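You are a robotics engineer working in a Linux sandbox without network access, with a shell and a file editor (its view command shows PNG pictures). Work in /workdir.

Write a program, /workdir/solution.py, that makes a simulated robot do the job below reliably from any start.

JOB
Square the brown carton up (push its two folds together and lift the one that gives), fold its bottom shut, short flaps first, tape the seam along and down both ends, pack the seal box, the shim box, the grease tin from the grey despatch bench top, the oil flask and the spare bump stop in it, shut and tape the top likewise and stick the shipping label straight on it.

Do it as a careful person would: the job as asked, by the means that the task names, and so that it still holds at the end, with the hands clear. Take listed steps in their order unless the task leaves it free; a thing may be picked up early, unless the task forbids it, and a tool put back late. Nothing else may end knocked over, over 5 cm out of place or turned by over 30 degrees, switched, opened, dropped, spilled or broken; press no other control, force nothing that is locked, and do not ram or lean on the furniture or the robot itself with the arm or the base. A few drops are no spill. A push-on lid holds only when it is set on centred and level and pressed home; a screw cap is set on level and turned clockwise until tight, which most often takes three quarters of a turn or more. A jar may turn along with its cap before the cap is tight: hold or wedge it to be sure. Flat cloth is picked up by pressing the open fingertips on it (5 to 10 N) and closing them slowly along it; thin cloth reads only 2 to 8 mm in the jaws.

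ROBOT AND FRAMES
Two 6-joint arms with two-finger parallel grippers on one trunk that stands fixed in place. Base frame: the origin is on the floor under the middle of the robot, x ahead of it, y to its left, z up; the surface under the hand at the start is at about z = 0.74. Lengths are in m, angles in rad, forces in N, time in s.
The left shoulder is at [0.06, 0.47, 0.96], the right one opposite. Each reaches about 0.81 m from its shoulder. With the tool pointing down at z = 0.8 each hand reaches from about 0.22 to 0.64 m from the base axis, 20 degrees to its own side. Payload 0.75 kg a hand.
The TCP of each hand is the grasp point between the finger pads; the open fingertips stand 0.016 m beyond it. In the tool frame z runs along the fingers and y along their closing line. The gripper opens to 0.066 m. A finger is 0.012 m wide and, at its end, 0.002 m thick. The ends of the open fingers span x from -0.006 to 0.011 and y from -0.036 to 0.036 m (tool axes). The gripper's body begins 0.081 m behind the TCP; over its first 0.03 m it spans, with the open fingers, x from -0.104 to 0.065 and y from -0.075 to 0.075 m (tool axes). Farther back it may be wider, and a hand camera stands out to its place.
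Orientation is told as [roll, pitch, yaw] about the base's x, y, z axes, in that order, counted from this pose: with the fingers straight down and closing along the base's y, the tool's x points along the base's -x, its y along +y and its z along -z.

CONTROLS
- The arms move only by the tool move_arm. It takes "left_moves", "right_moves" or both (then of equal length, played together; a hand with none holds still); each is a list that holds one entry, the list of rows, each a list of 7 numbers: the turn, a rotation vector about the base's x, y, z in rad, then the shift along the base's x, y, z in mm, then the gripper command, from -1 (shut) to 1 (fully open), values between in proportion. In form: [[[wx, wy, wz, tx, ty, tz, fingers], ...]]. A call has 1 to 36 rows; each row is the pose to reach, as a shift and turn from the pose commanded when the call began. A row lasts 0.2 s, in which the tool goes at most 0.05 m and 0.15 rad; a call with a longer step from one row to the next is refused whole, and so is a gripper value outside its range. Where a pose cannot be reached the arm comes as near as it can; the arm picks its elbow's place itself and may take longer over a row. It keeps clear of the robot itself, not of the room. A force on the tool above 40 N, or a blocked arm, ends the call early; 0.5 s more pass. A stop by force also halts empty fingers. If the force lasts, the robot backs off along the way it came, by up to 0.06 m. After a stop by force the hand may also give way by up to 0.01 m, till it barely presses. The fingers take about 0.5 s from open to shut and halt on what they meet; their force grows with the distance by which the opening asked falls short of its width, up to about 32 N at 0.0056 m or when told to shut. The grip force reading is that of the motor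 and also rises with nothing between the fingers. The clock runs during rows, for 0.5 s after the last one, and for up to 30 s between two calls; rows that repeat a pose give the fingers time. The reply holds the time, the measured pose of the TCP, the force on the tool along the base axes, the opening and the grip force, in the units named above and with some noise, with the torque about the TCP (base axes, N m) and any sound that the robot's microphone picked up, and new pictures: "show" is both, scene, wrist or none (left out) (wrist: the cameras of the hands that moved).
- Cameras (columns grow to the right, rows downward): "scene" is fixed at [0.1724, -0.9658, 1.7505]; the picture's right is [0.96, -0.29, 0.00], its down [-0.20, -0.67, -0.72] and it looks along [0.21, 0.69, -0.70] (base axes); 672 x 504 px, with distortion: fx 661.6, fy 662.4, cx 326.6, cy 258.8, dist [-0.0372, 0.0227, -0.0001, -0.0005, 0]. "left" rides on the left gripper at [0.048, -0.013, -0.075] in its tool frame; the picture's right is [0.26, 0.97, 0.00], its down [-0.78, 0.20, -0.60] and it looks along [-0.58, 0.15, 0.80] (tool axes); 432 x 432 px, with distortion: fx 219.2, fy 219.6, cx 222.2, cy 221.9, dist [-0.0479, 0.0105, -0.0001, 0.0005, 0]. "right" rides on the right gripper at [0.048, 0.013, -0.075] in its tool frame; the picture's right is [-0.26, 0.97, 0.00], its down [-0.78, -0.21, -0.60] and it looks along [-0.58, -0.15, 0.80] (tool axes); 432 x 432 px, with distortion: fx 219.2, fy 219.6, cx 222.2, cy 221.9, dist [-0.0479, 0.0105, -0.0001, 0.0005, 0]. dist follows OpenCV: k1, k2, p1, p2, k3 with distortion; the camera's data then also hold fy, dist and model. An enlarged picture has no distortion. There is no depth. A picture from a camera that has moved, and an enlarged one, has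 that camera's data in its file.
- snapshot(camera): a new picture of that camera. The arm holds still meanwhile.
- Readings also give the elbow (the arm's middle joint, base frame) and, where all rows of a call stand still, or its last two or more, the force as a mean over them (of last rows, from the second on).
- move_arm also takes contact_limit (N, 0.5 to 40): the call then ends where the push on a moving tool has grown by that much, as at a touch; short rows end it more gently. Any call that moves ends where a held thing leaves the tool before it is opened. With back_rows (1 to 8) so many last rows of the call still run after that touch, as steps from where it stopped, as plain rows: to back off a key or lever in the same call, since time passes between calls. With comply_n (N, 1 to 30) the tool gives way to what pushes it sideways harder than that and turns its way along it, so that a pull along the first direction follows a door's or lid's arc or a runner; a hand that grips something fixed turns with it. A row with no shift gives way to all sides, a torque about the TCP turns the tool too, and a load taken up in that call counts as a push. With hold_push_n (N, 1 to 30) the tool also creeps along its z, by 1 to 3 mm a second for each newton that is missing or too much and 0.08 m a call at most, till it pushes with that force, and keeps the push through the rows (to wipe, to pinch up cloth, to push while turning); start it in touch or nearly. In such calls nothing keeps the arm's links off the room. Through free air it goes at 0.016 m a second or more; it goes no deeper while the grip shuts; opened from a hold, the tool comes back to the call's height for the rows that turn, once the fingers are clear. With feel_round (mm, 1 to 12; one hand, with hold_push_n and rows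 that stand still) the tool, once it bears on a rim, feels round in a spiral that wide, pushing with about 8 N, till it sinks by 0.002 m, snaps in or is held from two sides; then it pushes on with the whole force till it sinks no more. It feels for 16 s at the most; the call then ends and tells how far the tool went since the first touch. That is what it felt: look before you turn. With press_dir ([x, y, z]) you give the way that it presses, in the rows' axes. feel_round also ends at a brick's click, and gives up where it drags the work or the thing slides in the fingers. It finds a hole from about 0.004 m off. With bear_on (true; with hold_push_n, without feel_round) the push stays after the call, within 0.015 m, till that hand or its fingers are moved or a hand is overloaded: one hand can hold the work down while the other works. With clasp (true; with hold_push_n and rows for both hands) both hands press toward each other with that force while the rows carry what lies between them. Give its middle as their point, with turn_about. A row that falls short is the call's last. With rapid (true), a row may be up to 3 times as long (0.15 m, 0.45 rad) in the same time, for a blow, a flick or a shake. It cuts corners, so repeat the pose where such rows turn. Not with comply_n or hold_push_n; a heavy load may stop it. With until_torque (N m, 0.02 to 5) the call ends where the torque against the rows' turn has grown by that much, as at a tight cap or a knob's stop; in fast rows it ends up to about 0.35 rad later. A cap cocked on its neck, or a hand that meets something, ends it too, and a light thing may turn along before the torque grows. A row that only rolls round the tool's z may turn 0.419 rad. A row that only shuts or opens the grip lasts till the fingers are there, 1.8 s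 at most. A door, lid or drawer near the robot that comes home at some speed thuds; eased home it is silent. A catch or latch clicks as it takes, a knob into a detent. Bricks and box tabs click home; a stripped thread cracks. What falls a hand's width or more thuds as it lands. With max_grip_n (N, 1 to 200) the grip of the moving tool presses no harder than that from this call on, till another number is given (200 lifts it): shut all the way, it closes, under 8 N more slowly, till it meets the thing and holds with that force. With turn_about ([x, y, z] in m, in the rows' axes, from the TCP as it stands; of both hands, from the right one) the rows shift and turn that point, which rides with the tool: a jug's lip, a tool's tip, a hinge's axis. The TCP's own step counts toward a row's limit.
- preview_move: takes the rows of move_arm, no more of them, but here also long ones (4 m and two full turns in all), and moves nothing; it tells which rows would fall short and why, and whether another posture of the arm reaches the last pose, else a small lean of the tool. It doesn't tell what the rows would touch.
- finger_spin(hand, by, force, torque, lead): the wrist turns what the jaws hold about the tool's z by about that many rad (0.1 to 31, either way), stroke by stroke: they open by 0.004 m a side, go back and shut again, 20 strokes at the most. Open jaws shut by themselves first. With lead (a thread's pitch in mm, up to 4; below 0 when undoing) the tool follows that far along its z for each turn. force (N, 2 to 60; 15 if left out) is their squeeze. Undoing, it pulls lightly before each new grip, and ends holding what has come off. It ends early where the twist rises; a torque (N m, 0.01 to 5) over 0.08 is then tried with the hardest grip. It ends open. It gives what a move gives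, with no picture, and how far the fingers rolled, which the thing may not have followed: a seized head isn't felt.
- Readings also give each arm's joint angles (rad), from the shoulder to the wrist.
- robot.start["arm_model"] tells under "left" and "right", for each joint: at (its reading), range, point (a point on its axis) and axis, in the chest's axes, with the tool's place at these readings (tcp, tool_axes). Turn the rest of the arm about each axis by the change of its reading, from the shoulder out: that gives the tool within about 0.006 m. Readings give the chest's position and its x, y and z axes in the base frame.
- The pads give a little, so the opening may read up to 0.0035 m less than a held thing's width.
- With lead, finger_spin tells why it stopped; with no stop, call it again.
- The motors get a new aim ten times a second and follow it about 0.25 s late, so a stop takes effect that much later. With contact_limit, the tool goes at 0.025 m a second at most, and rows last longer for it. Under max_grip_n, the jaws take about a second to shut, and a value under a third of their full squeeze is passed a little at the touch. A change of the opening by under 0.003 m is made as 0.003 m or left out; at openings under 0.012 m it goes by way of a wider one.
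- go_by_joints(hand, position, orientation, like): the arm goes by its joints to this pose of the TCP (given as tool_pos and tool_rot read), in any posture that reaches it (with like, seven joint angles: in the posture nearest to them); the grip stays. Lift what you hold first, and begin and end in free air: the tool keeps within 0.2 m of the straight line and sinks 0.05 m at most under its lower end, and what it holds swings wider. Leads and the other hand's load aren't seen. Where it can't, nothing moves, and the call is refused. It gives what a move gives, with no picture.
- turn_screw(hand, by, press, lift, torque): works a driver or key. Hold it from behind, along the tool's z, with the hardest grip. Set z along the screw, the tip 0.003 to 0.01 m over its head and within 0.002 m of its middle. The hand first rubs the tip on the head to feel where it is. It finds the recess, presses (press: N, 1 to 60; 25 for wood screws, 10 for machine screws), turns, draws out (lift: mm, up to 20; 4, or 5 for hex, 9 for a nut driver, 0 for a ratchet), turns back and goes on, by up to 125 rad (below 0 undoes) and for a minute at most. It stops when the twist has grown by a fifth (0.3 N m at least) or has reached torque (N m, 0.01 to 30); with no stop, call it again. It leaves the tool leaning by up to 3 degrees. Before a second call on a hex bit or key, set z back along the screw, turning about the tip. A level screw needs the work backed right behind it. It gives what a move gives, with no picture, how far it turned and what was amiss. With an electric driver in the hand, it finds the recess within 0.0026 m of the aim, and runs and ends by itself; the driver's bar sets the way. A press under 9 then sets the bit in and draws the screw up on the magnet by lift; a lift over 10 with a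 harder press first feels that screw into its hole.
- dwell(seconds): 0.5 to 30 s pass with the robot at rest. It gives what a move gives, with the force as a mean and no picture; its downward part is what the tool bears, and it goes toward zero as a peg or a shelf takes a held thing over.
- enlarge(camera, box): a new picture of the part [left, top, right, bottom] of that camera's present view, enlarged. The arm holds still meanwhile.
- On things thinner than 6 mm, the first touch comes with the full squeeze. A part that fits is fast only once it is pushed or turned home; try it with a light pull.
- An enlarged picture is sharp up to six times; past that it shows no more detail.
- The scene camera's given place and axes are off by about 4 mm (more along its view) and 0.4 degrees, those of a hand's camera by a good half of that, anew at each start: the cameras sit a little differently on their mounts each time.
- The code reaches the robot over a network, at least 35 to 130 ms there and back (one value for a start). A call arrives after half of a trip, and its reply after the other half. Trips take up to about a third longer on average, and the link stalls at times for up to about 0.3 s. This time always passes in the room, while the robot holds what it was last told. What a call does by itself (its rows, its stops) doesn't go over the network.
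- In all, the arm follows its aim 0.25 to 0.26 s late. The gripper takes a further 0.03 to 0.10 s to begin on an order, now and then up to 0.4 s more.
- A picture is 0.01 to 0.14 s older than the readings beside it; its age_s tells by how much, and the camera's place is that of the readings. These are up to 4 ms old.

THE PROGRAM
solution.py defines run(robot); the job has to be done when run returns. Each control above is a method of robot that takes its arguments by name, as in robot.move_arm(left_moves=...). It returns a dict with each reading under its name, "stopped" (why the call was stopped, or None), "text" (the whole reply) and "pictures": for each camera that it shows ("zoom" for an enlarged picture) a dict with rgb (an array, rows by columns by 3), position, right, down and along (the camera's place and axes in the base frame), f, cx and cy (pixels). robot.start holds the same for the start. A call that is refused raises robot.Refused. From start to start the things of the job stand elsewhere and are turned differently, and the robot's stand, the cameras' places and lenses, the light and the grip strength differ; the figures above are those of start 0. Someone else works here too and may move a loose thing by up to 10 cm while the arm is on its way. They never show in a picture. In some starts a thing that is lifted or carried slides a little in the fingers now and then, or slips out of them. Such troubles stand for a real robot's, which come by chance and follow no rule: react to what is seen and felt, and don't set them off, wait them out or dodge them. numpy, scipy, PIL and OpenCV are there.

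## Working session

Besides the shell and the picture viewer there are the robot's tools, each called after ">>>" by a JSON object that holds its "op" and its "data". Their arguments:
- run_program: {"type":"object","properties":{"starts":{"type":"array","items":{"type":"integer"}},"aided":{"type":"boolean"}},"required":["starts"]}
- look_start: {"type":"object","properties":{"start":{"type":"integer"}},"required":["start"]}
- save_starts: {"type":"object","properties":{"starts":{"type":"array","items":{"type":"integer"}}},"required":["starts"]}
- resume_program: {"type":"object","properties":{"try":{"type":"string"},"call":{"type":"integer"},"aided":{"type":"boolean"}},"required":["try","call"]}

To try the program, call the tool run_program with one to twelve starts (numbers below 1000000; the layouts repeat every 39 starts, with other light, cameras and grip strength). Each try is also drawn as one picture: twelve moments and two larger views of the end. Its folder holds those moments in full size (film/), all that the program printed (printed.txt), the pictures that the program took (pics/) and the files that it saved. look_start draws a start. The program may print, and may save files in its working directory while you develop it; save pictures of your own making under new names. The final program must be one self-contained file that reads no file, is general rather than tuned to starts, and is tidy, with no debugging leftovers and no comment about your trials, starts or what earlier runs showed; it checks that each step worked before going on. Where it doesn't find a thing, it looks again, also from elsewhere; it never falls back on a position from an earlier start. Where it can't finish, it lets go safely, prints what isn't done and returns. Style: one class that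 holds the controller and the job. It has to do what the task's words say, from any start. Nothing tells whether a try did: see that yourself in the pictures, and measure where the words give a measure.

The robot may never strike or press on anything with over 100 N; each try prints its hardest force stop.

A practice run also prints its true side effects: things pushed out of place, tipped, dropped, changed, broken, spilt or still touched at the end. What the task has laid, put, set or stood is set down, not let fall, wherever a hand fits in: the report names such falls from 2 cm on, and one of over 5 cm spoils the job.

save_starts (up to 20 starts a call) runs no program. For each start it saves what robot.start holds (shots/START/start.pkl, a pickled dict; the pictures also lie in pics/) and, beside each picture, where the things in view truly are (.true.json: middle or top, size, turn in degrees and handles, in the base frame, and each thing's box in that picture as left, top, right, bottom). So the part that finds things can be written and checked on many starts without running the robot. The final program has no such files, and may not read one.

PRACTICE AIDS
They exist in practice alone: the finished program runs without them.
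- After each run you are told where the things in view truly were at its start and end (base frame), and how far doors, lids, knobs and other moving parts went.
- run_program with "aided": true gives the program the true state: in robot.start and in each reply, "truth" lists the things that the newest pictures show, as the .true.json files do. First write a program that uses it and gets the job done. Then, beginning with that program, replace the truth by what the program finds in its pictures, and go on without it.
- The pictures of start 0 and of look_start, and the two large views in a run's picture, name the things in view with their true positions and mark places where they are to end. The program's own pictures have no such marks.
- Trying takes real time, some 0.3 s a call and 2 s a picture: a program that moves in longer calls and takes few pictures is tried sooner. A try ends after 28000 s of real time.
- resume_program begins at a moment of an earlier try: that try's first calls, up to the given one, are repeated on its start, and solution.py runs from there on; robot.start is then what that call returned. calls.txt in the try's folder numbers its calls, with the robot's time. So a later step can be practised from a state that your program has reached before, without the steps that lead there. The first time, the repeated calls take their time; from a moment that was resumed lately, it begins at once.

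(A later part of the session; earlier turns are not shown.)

>>> {"op": "run_program", "data": {"starts": [64,43,39,40,41,42,45,47]}}

```text
start 64: the program ran to its end; ended at 1288 s after 729 calls; force stops 0; side effects: none; picture: runs/146_start64/film.png
truly, at the start (base frame, m): brown carton middle [0.524, -0.167, 0.742], turned -84.0 degrees; seal box middle [0.442, 0.228, 0.756], turned -107.0 degrees; brown carton inside top [0.479, -0.172, 0.828], turned -84.0 degrees; shim box middle [0.398, 0.067, 0.751], turned -97.0 degrees; grease tin middle [0.484, 0.124, 0.753], turned -28.0 degrees; oil flask middle [0.558, 0.219, 0.755], turned 172.0 degrees; spare bump stop middle [0.541, 0.007, 0.76], turned 117.0 degrees; shipping label middle [0.674, 0.161, 0.815], turned -79.0 degrees; brown carton left bottom flap middle [0.431, -0.142, 0.749], turned to 0.0 degrees (shut 90.0, open 0.0); brown carton front bottom flap middle [0.43, -0.177, 0.742], turned to 0.0 degrees (shut 90.0, open 0.0); brown carton back bottom flap middle [0.447, -0.346, 0.752], turned to 0.0 degrees (shut 90.0, open 0.0); brown carton left wall middle [0.52, -0.133, 0.749], turned to 2.0 degrees (shut 90.0, open 0.0); brown carton back wall middle [0.541, -0.337, 0.752], turned to 178.0 degrees (shut 90.0, open 0.0); brown carton left top flap middle [0.61, -0.124, 0.749], turned to 0.0 degrees (shut 90.0, open 0.0); brown carton front top flap middle [0.617, -0.158, 0.742], turned to 0.0 degrees (shut 90.0, open 0.0); brown carton back top flap middle [0.634, -0.327, 0.752], turned to 0.0 degrees (shut 90.0, open 0.0)
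truly, at the end (base frame, m): brown carton middle [0.462, 0.015, 0.792], turned -34.0 degrees; shipping label middle [0.432, -0.024, 0.845], turned -125.0 degrees; brown carton left top flap middle [0.351, -0.013, 0.839], turned to 90.0 degrees (shut 90.0, open 0.0); brown carton left wall middle [0.315, 0.01, 0.792], turned to 88.1 degrees (shut 90.0, open 0.0); brown carton front top flap middle [0.438, -0.021, 0.843], turned to 90.2 degrees (shut 90.0, open 0.0); brown carton back top flap middle [0.393, -0.096, 0.843], turned to 90.2 degrees (shut 90.0, open 0.0)
truly, parts that move: brown carton left bottom flap turns from 90 (shut) to 0 (open) degrees: 0 at the start, 0 to 147.4 on the way, 89.8 at the end; brown carton front bottom flap turns from 90 (shut) to 0 (open) degrees: 0 at the start, -0.9 to 90.3 on the way, 90 at the end; brown carton back bottom flap turns from 90 (shut) to 0 (open) degrees: 0 at the start, -1.5 to 90.3 on the way, 90 at the end; brown carton left wall turns from 90 (shut) to 0 (open) degrees: 2 at the start, 2 to 135 on the way, 88.1 at the end; brown carton back wall turns from 90 (shut) to 0 (open) degrees: 178 at the start, 45 to 178 on the way, 91.9 at the end; brown carton left top flap turns from 90 (shut) to 0 (open) degrees: 0 at the start, -0.4 to 145.5 on the way, 90 at the end; brown carton front top flap turns from 90 (shut) to 0 (open) degrees: 0 at the start, -17.9 to 90.3 on the way, 90.2 at the end; brown carton back top flap turns from 90 (shut) to 0 (open) degrees: 0 at the start, -24 to 90.3 on the way, 90.2 at the end
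At 295 s: a move was stopped (stopped in row 10 (right hand): the arm was blocked (hand on something outside); the commanded pose is now the measured one).
At 338 s: a move was stopped (stopped in row 11 (left hand): the arm was blocked (hand on something outside); the commanded pose is now the measured one).
The carton is packed, taped and labelled.

start 43: the program ran to its end; ended at 1488 s after 843 calls; force stops 0; side effects: none; picture: runs/146_start43/film.png
truly, at the start (base frame, m): brown carton middle [0.411, -0.306, 0.742], turned -100.0 degrees; seal box middle [0.334, 0.146, 0.756], turned 15.0 degrees; brown carton inside top [0.367, -0.298, 0.828], turned -100.0 degrees; shim box middle [0.26, -0.079, 0.751], turned 85.0 degrees; grease tin middle [0.344, -0.108, 0.753], turned -83.0 degrees; oil flask middle [0.389, -0.007, 0.755], turned 24.0 degrees; spare bump stop middle [0.441, 0.099, 0.76], turned 37.0 degrees; shipping label middle [0.525, -0.005, 0.815], turned -90.0 degrees; label feeder middle [0.551, -0.005, 0.777], turned -90.0 degrees; brown carton back wall middle [0.38, -0.473, 0.752], turned to 178.0 degrees (shut 90.0, open 0.0); brown carton back top flap middle [0.473, -0.49, 0.752], turned to 0.0 degrees (shut 90.0, open 0.0); brown carton right wall middle [0.374, -0.508, 0.745], turned to 2.0 degrees (shut 90.0, open 0.0); brown carton right top flap middle [0.463, -0.524, 0.745], turned to -0.0 degrees (shut 90.0, open 0.0); brown carton back bottom flap middle [0.288, -0.457, 0.752], turned to 0.0 degrees (shut 90.0, open 0.0); brown carton left bottom flap middle [0.329, -0.256, 0.749], turned to 0.0 degrees (shut 90.0, open 0.0); brown carton right bottom flap middle [0.286, -0.492, 0.745], turned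 to -0.0 degrees (shut 90.0, open 0.0)
truly, at the end (base frame, m): brown carton middle [0.389, -0.104, 0.792], turned -37.0 degrees; shipping label middle [0.36, -0.142, 0.845], turned -126.0 degrees; brown carton back top flap middle [0.314, -0.212, 0.843], turned to 90.2 degrees (shut 90.0, open 0.0); brown carton back wall middle [0.288, -0.246, 0.792], turned to 91.9 degrees (shut 90.0, open 0.0); brown carton right top flap middle [0.4, -0.224, 0.839], turned to 90.0 degrees (shut 90.0, open 0.0); brown carton right wall middle [0.436, -0.249, 0.792], turned to 88.1 degrees (shut 90.0, open 0.0); red tape gun middle [0.409, -0.7, 0.769], turned 7.0 degrees; brown carton front top flap middle [0.362, -0.139, 0.843], turned to 90.3 degrees (shut 90.0, open 0.0); brown carton left top flap middle [0.276, -0.127, 0.839], turned to 90.0 degrees (shut 90.0, open 0.0); brown carton left wall middle [0.241, -0.102, 0.792], turned to 88.1 degrees (shut 90.0, open 0.0)
truly, parts that move: brown carton back wall turns from 90 (shut) to 0 (open) degrees: 178 at the start, 45 to 178 on the way, 91.9 at the end; brown carton back top flap turns from 90 (shut) to 0 (open) degrees: 0 at the start, -20.1 to 90.3 on the way, 90.2 at the end; brown carton right wall turns from 90 (shut) to 0 (open) degrees: 2 at the start, 2 to 135 on the way, 88.1 at the end; brown carton right top flap turns from 90 (shut) to 0 (open) degrees: -0 at the start, -0 to 143.6 on the way, 90 at the end; brown carton back bottom flap turns from 90 (shut) to 0 (open) degrees: 0 at the start, 0 to 90.3 on the way, 90.1 at the end; brown carton left bottom flap turns from 90 (shut) to 0 (open) degrees: 0 at the start, 0 to 147 on the way, 89.7 at the end; brown carton right bottom flap turns from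 90 (shut) to 0 (open) degrees: -0 at the start, -0 to 158.5 on the way, 89.7 at the end; brown carton left wall turns from 90 (shut) to 0 (open) degrees: 2 at the start, 2 to 135 on the way, 88.1 at the end
The carton is packed, taped and labelled.

start 39: the program ran to its end; ended at 1238 s after 699 calls; force stops 0; side effects: none; picture: runs/146_start39/film.png
truly, at the start (base frame, m): seal box middle [0.587, 0.26, 0.756], turned -176.0 degrees; brown carton inside top [0.346, -0.181, 0.828], turned -57.0 degrees; shim box middle [0.296, 0.164, 0.751], turned -44.0 degrees; grease tin middle [0.374, 0.075, 0.753], turned -70.0 degrees; oil flask middle [0.383, 0.272, 0.755], turned -150.0 degrees; spare bump stop middle [0.506, 0.104, 0.76], turned -136.0 degrees; shipping label middle [0.638, 0.106, 0.815], turned -61.0 degrees; brown carton left bottom flap middle [0.289, -0.176, 0.749], turned to 0.0 degrees (shut 90.0, open 0.0); brown carton front bottom flap middle [0.305, -0.208, 0.742], turned to 0.0 degrees (shut 90.0, open 0.0); brown carton left wall middle [0.365, -0.128, 0.749], turned to 2.0 degrees (shut 90.0, open 0.0); brown carton back bottom flap middle [0.396, -0.351, 0.752], turned to 0.0 degrees (shut 90.0, open 0.0); brown carton back wall middle [0.475, -0.3, 0.752], turned to 178.0 degrees (shut 90.0, open 0.0); brown carton left top flap middle [0.44, -0.079, 0.749], turned to 0.0 degrees (shut 90.0, open 0.0); brown carton front top flap middle [0.463, -0.107, 0.742], turned to 0.0 degrees (shut 90.0, open 0.0); brown carton back top flap middle [0.554, -0.25, 0.752], turned to 0.0 degrees (shut 90.0, open 0.0)
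truly, at the end (base frame, m): brown carton middle [0.387, -0.048, 0.792], turned -28.0 degrees; shipping label middle [0.364, -0.09, 0.845], turned -118.0 degrees; brown carton back wall middle [0.311, -0.204, 0.792], turned to 91.9 degrees (shut 90.0, open 0.0); brown carton back top flap middle [0.331, -0.165, 0.843], turned to 90.2 degrees (shut 90.0, open 0.0); brown carton left top flap middle [0.28, -0.088, 0.839], turned to 90.0 degrees (shut 90.0, open 0.0); brown carton front top flap middle [0.367, -0.086, 0.843], turned to 90.2 degrees (shut 90.0, open 0.0); brown carton left wall middle [0.241, -0.069, 0.792], turned to 88.1 degrees (shut 90.0, open 0.0); brown carton right top flap middle [0.418, -0.164, 0.839], turned to 90.0 degrees (shut 90.0, open 0.0); red tape gun middle [0.549, -0.539, 0.769], turned 13.0 degrees; brown carton right wall middle [0.457, -0.183, 0.792], turned to 88.1 degrees (shut 90.0, open 0.0)
truly, parts that move: brown carton left bottom flap turns from 90 (shut) to 0 (open) degrees: 0 at the start, -0.1 to 147.3 on the way, 89.7 at the end; brown carton front bottom flap turns from 90 (shut) to 0 (open) degrees: 0 at the start, 0 to 90.3 on the way, 90 at the end; brown carton left wall turns from 90 (shut) to 0 (open) degrees: 2 at the start, 2 to 135 on the way, 88.1 at the end; brown carton back bottom flap turns from 90 (shut) to 0 (open) degrees: 0 at the start, 0 to 90.4 on the way, 90.1 at the end; brown carton back wall turns from 90 (shut) to 0 (open) degrees: 178 at the start, 45 to 178 on the way, 91.9 at the end; brown carton left top flap turns from 90 (shut) to 0 (open) degrees: 0 at the start, 0 to 146 on the way, 90 at the end; brown carton front top flap turns from 90 (shut) to 0 (open) degrees: 0 at the start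, -22.6 to 90.3 on the way, 90.2 at the end; brown carton back top flap turns from 90 (shut) to 0 (open) degrees: 0 at the start, -18.1 to 90.3 on the way, 90.2 at the end
The carton is packed, taped and labelled.

start 40: the program ran to its end; ended at 1180 s after 722 calls; force stops 0; side effects: w kit oil was dropped, not set down; oil flask was let fall 16 cm into its place; picture: runs/146_start40/film.png
truly, at the start (base frame, m): brown carton middle [0.47, -0.115, 0.742], turned -90.0 degrees; seal box middle [0.458, 0.29, 0.756], turned 162.0 degrees; brown carton inside top [0.425, -0.115, 0.828], turned -90.0 degrees; shim box middle [0.424, 0.106, 0.751], turned -175.0 degrees; grease tin middle [0.337, 0.213, 0.753], turned -52.0 degrees; oil flask middle [0.44, 0.193, 0.755], turned -93.0 degrees; spare bump stop middle [0.54, 0.072, 0.76], turned 147.0 degrees; shipping label middle [0.625, 0.145, 0.815], turned -90.0 degrees; brown carton left bottom flap middle [0.38, -0.08, 0.749], turned to 0.0 degrees (shut 90.0, open 0.0); label feeder middle [0.651, 0.145, 0.777], turned -90.0 degrees; brown carton front bottom flap middle [0.376, -0.115, 0.742], turned to 0.0 degrees (shut 90.0, open 0.0); brown carton left wall middle [0.47, -0.08, 0.749], turned to 2.0 degrees (shut 90.0, open 0.0); brown carton back bottom flap middle [0.376, -0.285, 0.752], turned to 0.0 degrees (shut 90.0, open 0.0); brown carton right bottom flap middle [0.38, -0.32, 0.745], turned to -0.0 degrees (shut 90.0, open 0.0); brown carton back wall middle [0.47, -0.285, 0.752], turned to 178.0 degrees (shut 90.0, open 0.0); brown carton left top flap middle [0.56, -0.08, 0.749], turned to 0.0 degrees (shut 90.0, open 0.0)
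truly, at the end (base frame, m): brown carton middle [0.488, 0.021, 0.792], turned -79.0 degrees; seal box middle [0.358, -0.005, 0.762], turned 99.0 degrees; shim box middle [0.378, -0.086, 0.758], turned 100.0 degrees; oil flask middle [0.524, -0.016, 0.762], turned 102.0 degrees; spare bump stop middle [0.556, 0.265, 0.76], turned 103.0 degrees; shipping label middle [0.625, 0.145, 0.815], turned -90.0 degrees; brown carton left top flap middle [0.38, 0.12, 0.882], turned to 0.1 degrees (shut 90.0, open 0.0); brown carton left wall middle [0.38, 0.12, 0.792], turned to 87.7 degrees (shut 90.0, open 0.0); brown carton back top flap middle [0.321, -0.019, 0.886], turned to 2.6 degrees (shut 90.0, open 0.0); brown carton front top flap middle [0.489, 0.021, 0.886], turned to -0.8 degrees (shut 90.0, open 0.0); brown carton left bottom flap middle [0.39, 0.078, 0.746], turned to 89.9 degrees (shut 90.0, open 0.0); brown carton back wall middle [0.319, -0.02, 0.792], turned to 92.3 degrees (shut 90.0, open 0.0); red tape gun middle [0.5, -0.55, 0.769], turned 8.0 degrees; brown carton right top flap middle [0.428, -0.119, 0.882], turned to 0.1 degrees (shut 90.0, open 0.0); brown carton front bottom flap middle [0.446, 0.012, 0.742], turned to 90.2 degrees (shut 90.0, open 0.0)
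truly, parts that move: brown carton left bottom flap turns from 90 (shut) to 0 (open) degrees: 0 at the start, 0 to 145 on the way, 89.9 at the end; brown carton front bottom flap turns from 90 (shut) to 0 (open) degrees: 0 at the start, 0 to 90.3 on the way, 90.2 at the end; brown carton left wall turns from 90 (shut) to 0 (open) degrees: 2 at the start, 2 to 94.3 on the way, 87.7 at the end; brown carton back bottom flap turns from 90 (shut) to 0 (open) degrees: 0 at the start, 0 to 90.3 on the way, 90.2 at the end; brown carton right bottom flap turns from 90 (shut) to 0 (open) degrees: -0 at the start, -0 to 157.1 on the way, 89.9 at the end; brown carton back wall turns from 90 (shut) to 0 (open) degrees: 178 at the start, 45 to 178 on the way, 92.3 at the end; brown carton left top flap turns from 90 (shut) to 0 (open) degrees: 0 at the start, 0 to 0.1 on the way, 0.1 at the end; brown carton front top flap turns from 90 (shut) to 0 (open) degrees: 0 at the start, -0.8 to 1 on the way, -0.8 at the end
At 779 s: a move was stopped (stopped in row 5 (left hand): the held thing left the tool; the commanded pose is now the measured one).
At 897 s: a move was stopped (stopped in row 10 (left hand): the held thing left the tool; the commanded pose is now the measured one).
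At 1051 s: the oil flask was not found.
At 1108 s: the oil flask was not found.
At 1168 s: the oil flask was not found.
Giving up (Trouble('the oil flask was not found')). Not done: pack the oil flask; pack the spare bump stop; fold the top's short flaps; shut and tape the top; stick the label on; put the tape gun back

start 41: the program ran to its end; ended at 845 s after 515 calls; force stops 0; side effects: none; picture: runs/146_start41/film.png
truly, at the start (base frame, m): brown carton middle [0.467, -0.152, 0.742], turned -82.0 degrees; seal box middle [0.264, -0.027, 0.756], turned -80.0 degrees; brown carton inside top [0.423, -0.158, 0.828], turned -82.0 degrees; shim box middle [0.372, 0.038, 0.751], turned -115.0 degrees; grease tin middle [0.492, 0.081, 0.753], turned 123.0 degrees; oil flask middle [0.451, 0.197, 0.755], turned 121.0 degrees; spare bump stop middle [0.304, 0.198, 0.76], turned -138.0 degrees; shipping label middle [0.616, 0.122, 0.815], turned -86.0 degrees; brown carton left bottom flap middle [0.373, -0.13, 0.749], turned to 0.0 degrees (shut 90.0, open 0.0); brown carton front bottom flap middle [0.374, -0.165, 0.742], turned to 0.0 degrees (shut 90.0, open 0.0); brown carton left wall middle [0.462, -0.117, 0.749], turned to 2.0 degrees (shut 90.0, open 0.0); brown carton back bottom flap middle [0.397, -0.333, 0.752], turned to 0.0 degrees (shut 90.0, open 0.0); brown carton left top flap middle [0.551, -0.105, 0.749], turned to 0.0 degrees (shut 90.0, open 0.0); brown carton back wall middle [0.49, -0.321, 0.752], turned to 178.0 degrees (shut 90.0, open 0.0); brown carton front top flap middle [0.56, -0.139, 0.742], turned to 0.0 degrees (shut 90.0, open 0.0); brown carton right bottom flap middle [0.406, -0.368, 0.745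], turned to -0.0 degrees (shut 90.0, open 0.0)
truly, at the end (base frame, m): brown carton middle [0.336, -0.187, 0.876], turned -24.0 degrees; seal box middle [0.521, 0.279, 0.756], turned -26.0 degrees; shim box middle [0.267, 0.297, 0.751], turned -125.0 degrees; grease tin middle [0.428, 0.319, 0.753], turned -159.0 degrees; oil flask middle [0.451, 0.197, 0.755], turned 121.0 degrees; spare bump stop middle [0.261, 0.177, 0.76], turned 69.0 degrees; shipping label middle [0.616, 0.122, 0.815], turned -86.0 degrees; brown carton left wall middle [0.264, -0.06, 0.876], turned to 87.8 degrees (shut 90.0, open 0.0); brown carton back wall middle [0.413, -0.032, 0.876], turned to 92.2 degrees (shut 90.0, open 0.0); brown carton back bottom flap middle [0.395, -0.071, 0.927], turned to 90.4 degrees (shut 90.0, open 0.0); brown carton left top flap middle [0.264, -0.06, 0.787], turned to 0.0 degrees (shut 90.0, open 0.0); brown carton front top flap middle [0.337, -0.187, 0.783], turned to 0.6 degrees (shut 90.0, open 0.0); brown carton back top flap middle [0.413, -0.032, 0.783], turned to 0.9 degrees (shut 90.0, open 0.0)
truly, parts that move: brown carton left bottom flap turns from 90 (shut) to 0 (open) degrees: 0 at the start, 0 to 146.1 on the way, 90.9 at the end; brown carton front bottom flap turns from 90 (shut) to 0 (open) degrees: 0 at the start, 0 to 90.3 on the way, 90.3 at the end; brown carton left wall turns from 90 (shut) to 0 (open) degrees: 2 at the start, 2 to 135 on the way, 87.8 at the end; brown carton back bottom flap turns from 90 (shut) to 0 (open) degrees: 0 at the start, 0 to 90.4 on the way, 90.4 at the end; brown carton left top flap turns from 90 (shut) to 0 (open) degrees: 0 at the start, 0 to 0 on the way, 0 at the end; brown carton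 back wall turns from 90 (shut) to 0 (open) degrees: 178 at the start, 45 to 178 on the way, 92.2 at the end; brown carton front top flap turns from 90 (shut) to 0 (open) degrees: 0 at the start, -1.5 to 1.4 on the way, 0.6 at the end; brown carton right bottom flap turns from 90 (shut) to 0 (open) degrees: -0 at the start, -0.1 to 156 on the way, 95 at the end
At 545 s: a move was stopped (stopped in row 33 (right hand): the held thing left the tool; the commanded pose is now the measured one).
At 626 s: the tape gun was not found.
At 695 s: the tape gun was not found.
At 765 s: the tape gun was not found.
At 835 s: the tape gun was not found.
Giving up (Trouble('the tape gun was not found')). Not done: put the tape gun back; turn the carton over; pack the seal box; pack the shim box; pack the grease tin; pack the oil flask; pack the spare bump stop; fold the top's short flaps; shut and tape the top; stick the label on; put the tape gun back

start 42: the program ran to its end; ended at 1371 s after 782 calls; force stops 0; side effects: none; picture: runs/146_start42/film.png
truly, at the start (base frame, m): brown carton middle [0.413, -0.203, 0.742], turned -71.0 degrees; seal box middle [0.341, 0.18, 0.756], turned -15.0 degrees; brown carton inside top [0.371, -0.218, 0.828], turned -71.0 degrees; shim box middle [0.399, 0.025, 0.751], turned -159.0 degrees; grease tin middle [0.483, 0.064, 0.753], turned -72.0 degrees; oil flask middle [0.467, 0.162, 0.755], turned 20.0 degrees; spare bump stop middle [0.582, -0.059, 0.76], turned 164.0 degrees; shipping label middle [0.671, 0.111, 0.815], turned -110.0 degrees; brown carton left bottom flap middle [0.317, -0.2, 0.749], turned to 0.0 degrees (shut 90.0, open 0.0); brown carton left wall middle [0.402, -0.17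, 0.749], turned to 2.0 degrees (shut 90.0, open 0.0); brown carton front bottom flap middle [0.325, -0.234, 0.742], turned to 0.0 degrees (shut 90.0, open 0.0); brown carton back bottom flap middle [0.381, -0.394, 0.752], turned to 0.0 degrees (shut 90.0, open 0.0); brown carton back wall middle [0.47, -0.363, 0.752], turned to 178.0 degrees (shut 90.0, open 0.0); brown carton left top flap middle [0.486, -0.14, 0.749], turned to 0.0 degrees (shut 90.0, open 0.0); brown carton front top flap middle [0.502, -0.172, 0.742], turned to 0.0 degrees (shut 90.0, open 0.0); brown carton right bottom flap middle [0.397, -0.426, 0.745], turned to -0.0 degrees (shut 90.0, open 0.0)
truly, at the end (base frame, m): brown carton middle [0.428, -0.014, 0.792], turned -36.0 degrees; shipping label middle [0.396, -0.054, 0.845], turned -126.0 degrees; brown carton left top flap middle [0.316, -0.038, 0.839], turned to 90.0 degrees (shut 90.0, open 0.0); brown carton left wall middle [0.28, -0.013, 0.792], turned to 88.1 degrees (shut 90.0, open 0.0); brown carton front top flap middle [0.402, -0.049, 0.843], turned to 90.2 degrees (shut 90.0, open 0.0); red tape gun middle [0.53, -0.588, 0.769], turned -1.0 degrees; brown carton back wall middle [0.329, -0.157, 0.792], turned to 91.9 degrees (shut 90.0, open 0.0); brown carton back top flap middle [0.354, -0.122, 0.843], turned to 90.2 degrees (shut 90.0, open 0.0)
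truly, parts that move: brown carton left bottom flap turns from 90 (shut) to 0 (open) degrees: 0 at the start, 0 to 147.1 on the way, 89.7 at the end; brown carton left wall turns from 90 (shut) to 0 (open) degrees: 2 at the start, 2 to 135 on the way, 88.1 at the end; brown carton front bottom flap turns from 90 (shut) to 0 (open) degrees: 0 at the start, 0 to 90.3 on the way, 90 at the end; brown carton back bottom flap turns from 90 (shut) to 0 (open) degrees: 0 at the start, 0 to 90.3 on the way, 90.1 at the end; brown carton back wall turns from 90 (shut) to 0 (open) degrees: 178 at the start, 45 to 178 on the way, 91.9 at the end; brown carton left top flap turns from 90 (shut) to 0 (open) degrees: 0 at the start, 0 to 145.9 on the way, 90 at the end; brown carton front top flap turns from 90 (shut) to 0 (open) degrees: 0 at the start, -19 to 90.3 on the way, 90.2 at the end; brown carton right bottom flap turns from 90 (shut) to 0 (open) degrees: -0 at the start, -0.1 to 153 on the way, 89.7 at the end
The carton is packed, taped and labelled.

start 45: the program ran to its end; ended at 1274 s after 714 calls; force stops 0; side effects: none; picture: runs/146_start45/film.png
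truly, at the start (base frame, m): brown carton middle [0.425, -0.242, 0.742], turned -76.0 degrees; seal box middle [0.232, 0.149, 0.756], turned 106.0 degrees; brown carton inside top [0.382, -0.253, 0.828], turned -76.0 degrees; shim box middle [0.359, -0.01, 0.751], turned 169.0 degrees; grease tin middle [0.272, -0.02, 0.753], turned 3.0 degrees; oil flask middle [0.416, 0.252, 0.755], turned 31.0 degrees; spare bump stop middle [0.377, 0.14, 0.76], turned 143.0 degrees; shipping label middle [0.592, 0.048, 0.815], turned -69.0 degrees; brown carton back bottom flap middle [0.376, -0.429, 0.752], turned to 0.0 degrees (shut 90.0, open 0.0); brown carton front bottom flap middle [0.334, -0.265, 0.742], turned to 0.0 degrees (shut 90.0, open 0.0); brown carton back wall middle [0.467, -0.406, 0.752], turned to 178.0 degrees (shut 90.0, open 0.0); brown carton left bottom flap middle [0.329, -0.23, 0.749], turned to 0.0 degrees (shut 90.0, open 0.0); brown carton left wall middle [0.417, -0.208, 0.749], turned to 2.0 degrees (shut 90.0, open 0.0); brown carton back top flap middle [0.558, -0.384, 0.752], turned to 0.0 degrees (shut 90.0, open 0.0); brown carton front top flap middle [0.516, -0.219, 0.742], turned to 0.0 degrees (shut 90.0, open 0.0); brown carton left top flap middle [0.504, -0.186, 0.749], turned to 0.0 degrees (shut 90.0, open 0.0)
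truly, at the end (base frame, m): brown carton middle [0.409, -0.123, 0.792], turned -33.0 degrees; shipping label middle [0.386, -0.161, 0.845], turned -122.0 degrees; brown carton back top flap middle [0.343, -0.235, 0.843], turned to 90.2 degrees (shut 90.0, open 0.0); brown carton back wall middle [0.32, -0.272, 0.792], turned to 91.8 degrees (shut 90.0, open 0.0); red tape gun middle [0.439, -0.638, 0.769], turned 5.0 degrees; brown carton left top flap middle [0.299, -0.154, 0.839], turned to 90.0 degrees (shut 90.0, open 0.0); brown carton front top flap middle [0.386, -0.159, 0.843], turned to 90.3 degrees (shut 90.0, open 0.0); brown carton left wall middle [0.262, -0.132, 0.792], turned to 88.2 degrees (shut 90.0, open 0.0)
truly, parts that move: brown carton back bottom flap turns from 90 (shut) to 0 (open) degrees: 0 at the start, 0 to 90.4 on the way, 90.1 at the end; brown carton front bottom flap turns from 90 (shut) to 0 (open) degrees: 0 at the start, 0 to 90.3 on the way, 90 at the end; brown carton back wall turns from 90 (shut) to 0 (open) degrees: 178 at the start, 45 to 178 on the way, 91.8 at the end; brown carton left bottom flap turns from 90 (shut) to 0 (open) degrees: 0 at the start, 0 to 147.8 on the way, 89.7 at the end; brown carton left wall turns from 90 (shut) to 0 (open) degrees: 2 at the start, 2 to 135 on the way, 88.2 at the end; brown carton back top flap turns from 90 (shut) to 0 (open) degrees: 0 at the start, -18.3 to 90.3 on the way, 90.2 at the end; brown carton front top flap turns from 90 (shut) to 0 (open) degrees: 0 at the start, -24.4 to 90.3 on the way, 90.3 at the end; brown carton left top flap turns from 90 (shut) to 0 (open) degrees: 0 at the start, 0 to 144.9 on the way, 90 at the end
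The carton is packed, taped and labelled.

start 47: the program ran to its end; ended at 1210 s after 682 calls; force stops 0; side effects: none; picture: runs/146_start47/film.png
truly, at the start (base frame, m): brown carton middle [0.314, -0.144, 0.742], turned -96.0 degrees; seal box middle [0.284, 0.192, 0.756], turned -138.0 degrees; brown carton inside top [0.27, -0.139, 0.828], turned -96.0 degrees; shim box middle [0.235, 0.035, 0.751], turned -69.0 degrees; grease tin middle [0.405, 0.28, 0.753], turned 92.0 degrees; oil flask middle [0.378, 0.087, 0.755], turned 34.0 degrees; spare bump stop middle [0.488, -0.004, 0.76], turned -83.0 degrees; shipping label middle [0.591, 0.041, 0.815], turned -102.0 degrees; brown carton back wall middle [0.297, -0.313, 0.752], turned to 178.0 degrees (shut 90.0, open 0.0); brown carton back top flap middle [0.391, -0.322, 0.752], turned to 0.0 degrees (shut 90.0, open 0.0); brown carton front top flap middle [0.408, -0.153, 0.742], turned to 0.0 degrees (shut 90.0, open 0.0); brown carton left top flap middle [0.407, -0.118, 0.749], turned to 0.0 degrees (shut 90.0, open 0.0); brown carton left wall middle [0.318, -0.109, 0.749], turned to 2.0 degrees (shut 90.0, open 0.0); brown carton right wall middle [0.294, -0.348, 0.745], turned to 2.0 degrees (shut 90.0, open 0.0); brown carton back bottom flap middle [0.204, -0.303, 0.752], turned to 0.0 degrees (shut 90.0, open 0.0); brown carton front bottom flap middle [0.221, -0.134, 0.742], turned to 0.0 degrees (shut 90.0, open 0.0)
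truly, at the end (base frame, m): brown carton middle [0.421, -0.034, 0.792], turned -38.0 degrees; shipping label middle [0.391, -0.073, 0.845], turned -128.0 degrees; red tape gun middle [0.398, -0.606, 0.769], turned 12.0 degrees; brown carton left top flap middle [0.309, -0.055, 0.839], turned to 90.0 degrees (shut 90.0, open 0.0); brown carton left wall middle [0.274, -0.03, 0.792], turned to 88.1 degrees (shut 90.0, open 0.0); brown carton front top flap middle [0.395, -0.069, 0.843], turned to 90.3 degrees (shut 90.0, open 0.0); brown carton back wall middle [0.319, -0.175, 0.792], turned to 91.9 degrees (shut 90.0, open 0.0); brown carton back top flap middle [0.345, -0.141, 0.843], turned to 90.2 degrees (shut 90.0, open 0.0); brown carton right top flap middle [0.431, -0.154, 0.839], turned to 90.0 degrees (shut 90.0, open 0.0)
truly, parts that move: brown carton back wall turns from 90 (shut) to 0 (open) degrees: 178 at the start, 45 to 178 on the way, 91.9 at the end; brown carton back top flap turns from 90 (shut) to 0 (open) degrees: 0 at the start, -19.5 to 90.3 on the way, 90.2 at the end; brown carton front top flap turns from 90 (shut) to 0 (open) degrees: 0 at the start, -23 to 90.3 on the way, 90.3 at the end; brown carton left top flap turns from 90 (shut) to 0 (open) degrees: 0 at the start, 0 to 145.6 on the way, 90 at the end; brown carton left wall turns from 90 (shut) to 0 (open) degrees: 2 at the start, 2 to 135 on the way, 88.1 at the end; brown carton right wall turns from 90 (shut) to 0 (open) degrees: 2 at the start, 2 to 135 on the way, 88.1 at the end; brown carton back bottom flap turns from 90 (shut) to 0 (open) degrees: 0 at the start, 0 to 90.3 on the way, 90.1 at the end; brown carton front bottom flap turns from 90 (shut) to 0 (open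) degrees: 0 at the start, 0 to 90.3 on the way, 90 at the end
The carton is packed, taped and labelled.
```

```bash
cd /workdir; for r in runs/146_*; do echo "== $r"; cut -c1-170 $r/printed.txt; done
```

```text
== runs/146_start39
The carton is packed, taped and labelled.
== runs/146_start40
At 779 s: a move was stopped (stopped in row 5 (left hand): the held thing left the tool; the commanded pose is now the measured one).
At 897 s: a move was stopped (stopped in row 10 (left hand): the held thing left the tool; the commanded pose is now the measured one).
At 1051 s: the oil flask was not found.
At 1108 s: the oil flask was not found.
At 1168 s: the oil flask was not found.
Giving up (Trouble('the oil flask was not found')). Not done: pack the oil flask; pack the spare bump stop; fold the top's short flaps; shut and tape the top; stick the l
== runs/146_start41
At 545 s: a move was stopped (stopped in row 33 (right hand): the held thing left the tool; the commanded pose is now the measured one).
At 626 s: the tape gun was not found.
At 695 s: the tape gun was not found.
At 765 s: the tape gun was not found.
At 835 s: the tape gun was not found.
Giving up (Trouble('the tape gun was not found')). Not done: put the tape gun back; turn the carton over; pack the seal box; pack the shim box; pack the grease tin; pack 
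== runs/146_start42
The carton is packed, taped and labelled.
== runs/146_start43
The carton is packed, taped and labelled.
== runs/146_start45
The carton is packed, taped and labelled.
== runs/146_start47
The carton is packed, taped and labelled.
== runs/146_start64
At 295 s: a move was stopped (stopped in row 10 (right hand): the arm was blocked (hand on something outside); the commanded pose is now the measured one).
At 338 s: a move was stopped (stopped in row 11 (left hand): the arm was blocked (hand on something outside); the commanded pose is now the measured one).
The carton is packed, taped and labelled.
```

```bash
cd /workdir; ls; wc -l src/*; ls runs | tail -20; cat runs/146_start41/printed.txt | tail -30; cat runs/146_start40/printed.txt | tail -30
```

```text
__pycache__
build.sh
cfg.sh
dev
final.py
fl.sh
log.sh
mk.sh
pics
res.sh
rolls.sh
runs
shots
solution.py
src
src_before_tidy
start0
sum.sh
tmp
tools_montage.py
   409 src/a_geom.py
   255 src/a_poses.py
   255 src/b_vision.py
   202 src/c_motion.py
   210 src/d_look.py
   266 src/e_bench.py
   306 src/f_carton.py
   184 src/g_tape.py
   184 src/h_job.py
     4 src/z_run.py
  2275 total
134_start43
135_start43
136_start43
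137_start43
138_start43
139_start43
140_start43
141_start43
142_start43
143_start43
144_start43
145_start43
146_start39
146_start40
146_start41
146_start42
146_start43
146_start45
146_start47
146_start64
At 545 s: a move was stopped (stopped in row 33 (right hand): the held thing left the tool; the commanded pose is now the measured one).
At 626 s: the tape gun was not found.
At 695 s: the tape gun was not found.
At 765 s: the tape gun was not found.
At 835 s: the tape gun was not found.
Giving up (Trouble('the tape gun was not found')). Not done: put the tape gun back; turn the carton over; pack the seal box; pack the shim box; pack the grease tin; pack the oil flask; pack the spare bump stop; fold the top's short flaps; shut and tape the top; stick the label on; put the tape gun back
At 779 s: a move was stopped (stopped in row 5 (left hand): the held thing left the tool; the commanded pose is now the measured one).
At 897 s: a move was stopped (stopped in row 10 (left hand): the held thing left the tool; the commanded pose is now the measured one).
At 1051 s: the oil flask was not found.
At 1108 s: the oil flask was not found.
At 1168 s: the oil flask was not found.
Giving up (Trouble('the oil flask was not found')). Not done: pack the oil flask; pack the spare bump stop; fold the top's short flaps; shut and tape the top; stick the label on; put the tape gun back
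```

```bash
cd /workdir; cat src/g_tape.py
```

```text
    # ------------------------------------------------------------ taping

    def right_gun(self):
        """Looks whether the tape gun has fallen on the rim of its roll, and if so tips it over on to its side."""
        views = self.overview()
        maps, grid = self.above(views, ["tape", "red"], TABLE + 0.05, (0.2, -0.9), (0.8, 0), 0.004)
        score, place = match(maps, grid, GUN_ON_RIM, np.arange(0, 360, 10) * DEG)
        if score < 1.25:
            return
        views, fits = views[:2] + self.views_of(place[:3, 3], ["right"]), []
        for side in (1, -1):
            x, score = fit_shape(views, [self.eye(view) for view in views],
                                 lambda x: tape_boxes(on_rim(slid(place, x), side)), ("tape", "red"), [0.02, 0.02, 0.2])
            fits.append((score, on_rim(slid(place, x), side)))
        gun = max(fits, key=lambda fit: fit[0])[1]
        self.places["tape gun"] = standing(*gun[:2, 3], bearing(gun[:, 0]), 0)
        self.blocks["tape gun"] = gun @ pose(0.029 * Z), [0.1535, 0.0625, 0.029]
        top = apply(gun, ROLL - 0.008 * Z) + 0.053 * Z
        touch = leaned("right", tip_pose(top, slope((top - shoulder("right")) * [1, 1, 0], 75 * DEG), -Z))
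        self.press_along(grip=-1, right=[touch, shifted(touch, -0.065 * gun[:3, 2])])

    def take_gun(self):
        """Raises the tape gun's handle in a light grip, so that it pivots to a steep lean, then grips it hard."""

        def ease(place, lean, tilt):
            grasp = gun_grasp(lean, tilt)
            way = [hovering("right", place @ grasp), place @ grasp @ pose(-0.04 * Z), *raising(place, grasp)]
            gaps = {name: self.gap("right", way[:3], [block])
                    for name, block in self.blocks.items() if name not in ("tape gun", "bench")}
            body = min(gaps.pop("stand"), gaps.pop("right shoulder"))
            tightest = min(room("right", way) / 0.18, body / 0.03, min(gaps.values()) / 0.01, 1)
            return tightest + 0.006 * lean - 0.015 * abs(tilt)

        def choose(place):
            places = [place] if self.gun_home is None else [place, self.gun_home]
            choices = product((40, 30, 20, 10, 0), (0, 8, -8, 15, -15))
            return gun_grasp(*max(choices, key=lambda angles: min(ease(frame, *angles) for frame in places)))

        if self.gun_home is not None:
            self.right_gun()
        self.spot("tape gun")
        grasp = self.pick("tape gun", "right", choose, 12)
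        if not self.holds("right"):
            self.release("right", 0.02)
            raise Trouble("the tape gun was not gripped")
        self.gun_home = self.places["tape gun"] if self.gun_home is None else self.gun_home
        self.gun_way, way = raising(self.gun_home, grasp), raising(self.places["tape gun"], grasp)
        self.move(speed=0.05, rest=3, right=way[1:-1])
        self.move(grip={"right": -1}, rest=6, options={"max_grip_n": 200})
        self.move(speed=0.08, free=["right"], right=[way[-1], leaned("right", shifted(way[-1], 0.05 * Z))])
        self.held["right"] = "tape gun", inverse(gun_grasp(GUN_LEAN))

    def sight_gun(self):
        """Holds the tape gun over the carton's far end, and sees how it has come to sit in the fingers."""
        for station in ((0.16, 0.105), (0.13, 0.095), (0.18, 0.12)):
            grasp = inverse(self.held["right"][1])
            self.travel(right=leaned("right", gun_frame(self.carton, *station, 90) @ grasp))
            views, tool = [self.picture("left"), self.picture("scene")], self.tool("right")
            eyes = [self.eye(view) for view in views]
            x, score = fit_shape(views, eyes, lambda x: tape_boxes(tool @ inverse(nudged(grasp, x))),
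                                 ("tape", "red"), [0.008, 0.002, 0.005, 0.01, 0.25, 0.01])
            if score > 0.4:
                self.held["right"] = "tape gun", inverse(nudged(grasp, x))
                return
        raise Trouble("the tape gun was not seen in the hand")

    def return_gun(self):
        """Lays the tape gun back; its head comes down first and turns it level in the fingers."""
        self.withdraw("left")
        self.travel(right=leaned("right", shifted(self.gun_way[-1], 0.03 * Z)))
        self.move(free=["right"], right=self.gun_way[:-3:-1])
        self.move(speed=0.035, right=self.gun_way[-3::-1])
        self.held["right"] = "tape gun", inverse(self.gun_way[0]) @ self.gun_home
        self.gun_home = None
        self.release("right", 0.022)
        self.move(free=["right"], right=self.back_and_up("right", 0.025, 0.1))

    def tidy_gun(self):
        """Takes the tape gun back to its place if it slipped out on the way there."""
        if self.gun_home is not None:
            self.take_gun()
            self.return_gun()

    def roll(self, *stations, speed=0.04):
        """Takes the gun's roller through stations of the carton, and gives where it got to.

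        A station is the roller's x and z, the gun's dip, and the push along x and along z.
        """
        gun, way = self.held["right"][1], []
        for x, z, dip, along, up in stations:
            frame = gun_frame(self.carton, x + 0.001 * along, z + 0.0005 * up, dip) @ inverse(gun)
            way.append(pressed("right", frame, self.carton[:3, :3] @ [along, 0, up], apply(gun, ROLLER)))
        self.move(speed=speed, right=way)
        return apply(inverse(self.carton) @ self.tool("right") @ gun, ROLLER)

    def tape_far_end(self):
        """Rolls the tape up the far end, feeling for the wall and its edge, and on to the top.

        Where the push pries the fingers apart, the hand goes on by as much, so that the roller still presses enough.
        """
        self.roll((AT_END + 0.022, AT_TOP + 0.025, 90, 0, 0), (AT_END + 0.018, 0.016, 90, 0, 0), speed=0.08)
        self.rest_free(["right"])
        wall = self.roll((AT_END + 0.005, 0.009, 90, 0, 0), (AT_END, 0.009, 90, -2.5, 0), speed=0.025)[0]
        pried = np.clip(wall - 0.005 - self.roll((wall, 0.009, 90, -4.5, 0), speed=0.03)[0], 0, 0.007)
        self.roll(*[(wall - pried, z + pried / 2, 90, -4.5, 0) for z in (0.009, 0.045)], speed=0.03)
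        for z in np.arange(-0.012, 0.015, 0.005):
            if self.roll((wall, AT_TOP + z, 90, -3.5, 0), speed=0.03)[0] < wall - 0.023:
                break
        self.roll((wall - 0.027, AT_TOP, 88, 0, -7), speed=0.025)
        if self.roll((0.04, AT_TOP, 80, -1, -8))[0] > 0.075:
            raise Trouble("the roller does not run along the seam")

    def tape_near_end(self):
        """Rolls the tape on along the seam and down the near end, and cuts it there."""
        level = self.roll((-0.03, AT_TOP, 60, -1, -7), (-0.08, AT_TOP, 36, -1, -6.5), (-0.1, AT_TOP, 35, -1, -6.5))[2]
        for x in np.arange(-0.115, -0.165, -0.005):
            x, _, z = self.roll((x, AT_TOP, 35, -1, -6), speed=0.03)
            if z < level - 0.0065:
                break
        else:
            raise Trouble("the roller did not get over the near edge")
        wall = self.roll((x, 0.044, 35, 1, 0), (x + 0.003, 0.044, 35, 3, 0), speed=0.03)[0]
        pried = self.roll((wall, 0.044, 35, 5, 0), (wall, 0.028, 35, 5, 0), speed=0.03)[0] - wall
        low = np.clip(0.007 + 1.4 * pried, 0.015, 0.023)
        self.roll((wall, low, 35, 5, 0), speed=0.03)
        self.roll((wall, low, 56, 3.5, 0))
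        self.roll((-0.16, low, 56, 0, 0), (-0.162, 0.095, 56, 0, 0), (-0.07, 0.125, 66, 0, 0), speed=0.06)
        self.rest_free(["right"])

    def run_tape(self):
        """Tapes the seam and both ends, while the left hand holds the carton: astride the seam, then beside it."""
        carton = self.carton
        self.tape_far_end()
        lifted = on_long_flap("left", carton, 90, -0.012)
        self.move(speed=0.06, free=["left"], left=[lifted, shifted(lifted, carton[:3, :3] @ [-0.02, 0, 0.028])])
        self.move(free=["left"], left=beside_seam(carton, -0.025))
        self.move(speed=0.05, left=[beside_seam(carton, 0.003), pressed("left", beside_seam(carton, 0.003), -12 * Z)])
        self.tape_near_end()
        away = leaned("left", shifted(beside_seam(carton, 0), 0.08 * Z + 0.05 * carton[:3, 1]))
        self.move(speed=0.06, free=["left"], left=[beside_seam(carton, -0.012), away])

    def tape_shares(self):
        """How much of the far end's upper part, of the seam and of the near end's upper part is seen to be taped."""
        carton, views = self.carton, []
        for hand, end in (("right", 1), ("left", -1)):
            target = apply(carton, [end * (LENGTH / 2 - 0.01), 0, ON_END - 0.01])
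            steps = [(0.17, 0.04, 0.17), (0.15, 0.1, 0.17), (0.12, 0.16, 0.17), (0.09, 0.16, 0.22)]
            places = [target + carton[:3, :3] @ [end * out, SIDE[hand] * aside, up] for out, aside, up in steps]
            views += self.look(hand, target, places)
        views.append(self.picture("scene"))
        down = np.linspace([LENGTH / 2 + CARD, 0, ON_END - 0.012], [LENGTH / 2 + CARD, 0, ON_END - 0.036], 6)
        seam = np.linspace([-0.106, 0, ON_END], [0.106, 0, ON_END], 40)
        shares = []
        for line, normal in ((down, X), (seam, Z), (down * [-1, 1, 1], -X)):
            points = apply(carton, line[:, None] + np.array([-0.006, 0.006, -0.06, -0.05, 0.05, 0.06])[:, None] * Y)
            taped = np.zeros((len(line), 2), bool)
            for view in views:
                eye = self.eye(view)
                if unit(eye[:3, 3] - points[0, 0]) @ carton[:3, :3] @ normal > 0.15:
                    saturation = sample(view["saturation"], project(view, eye, points))
                    taped |= saturation[:, :2] > max(0.45, np.median(saturation[:, 2:]) + 0.1)
            shares.append(taped.all(axis=1).mean())
        return np.array(shares)

    def taped(self):
        return self.flaps[[0, 2]].min() > 75 * DEG and (self.tape_shares() >= [0.8, 0.92, 0.8]).all()

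    def seal(self):
        """Folds the long flaps over the short ones and tapes them."""
        if self.taped():
            return
        if self.jammed:
            self.shift(packing, self.pack_place)
            self.fold_short_flaps()
        self.shift(taping, self.work_place)
        self.fold_long_flaps()
        self.take_gun()
        self.sight_gun()
        self.run_tape()
        self.return_gun()
        self.locate(corner=0.03, flaps=0.02)
        if not self.taped():
            raise Trouble("the tape does not cover the seam and both ends")
```

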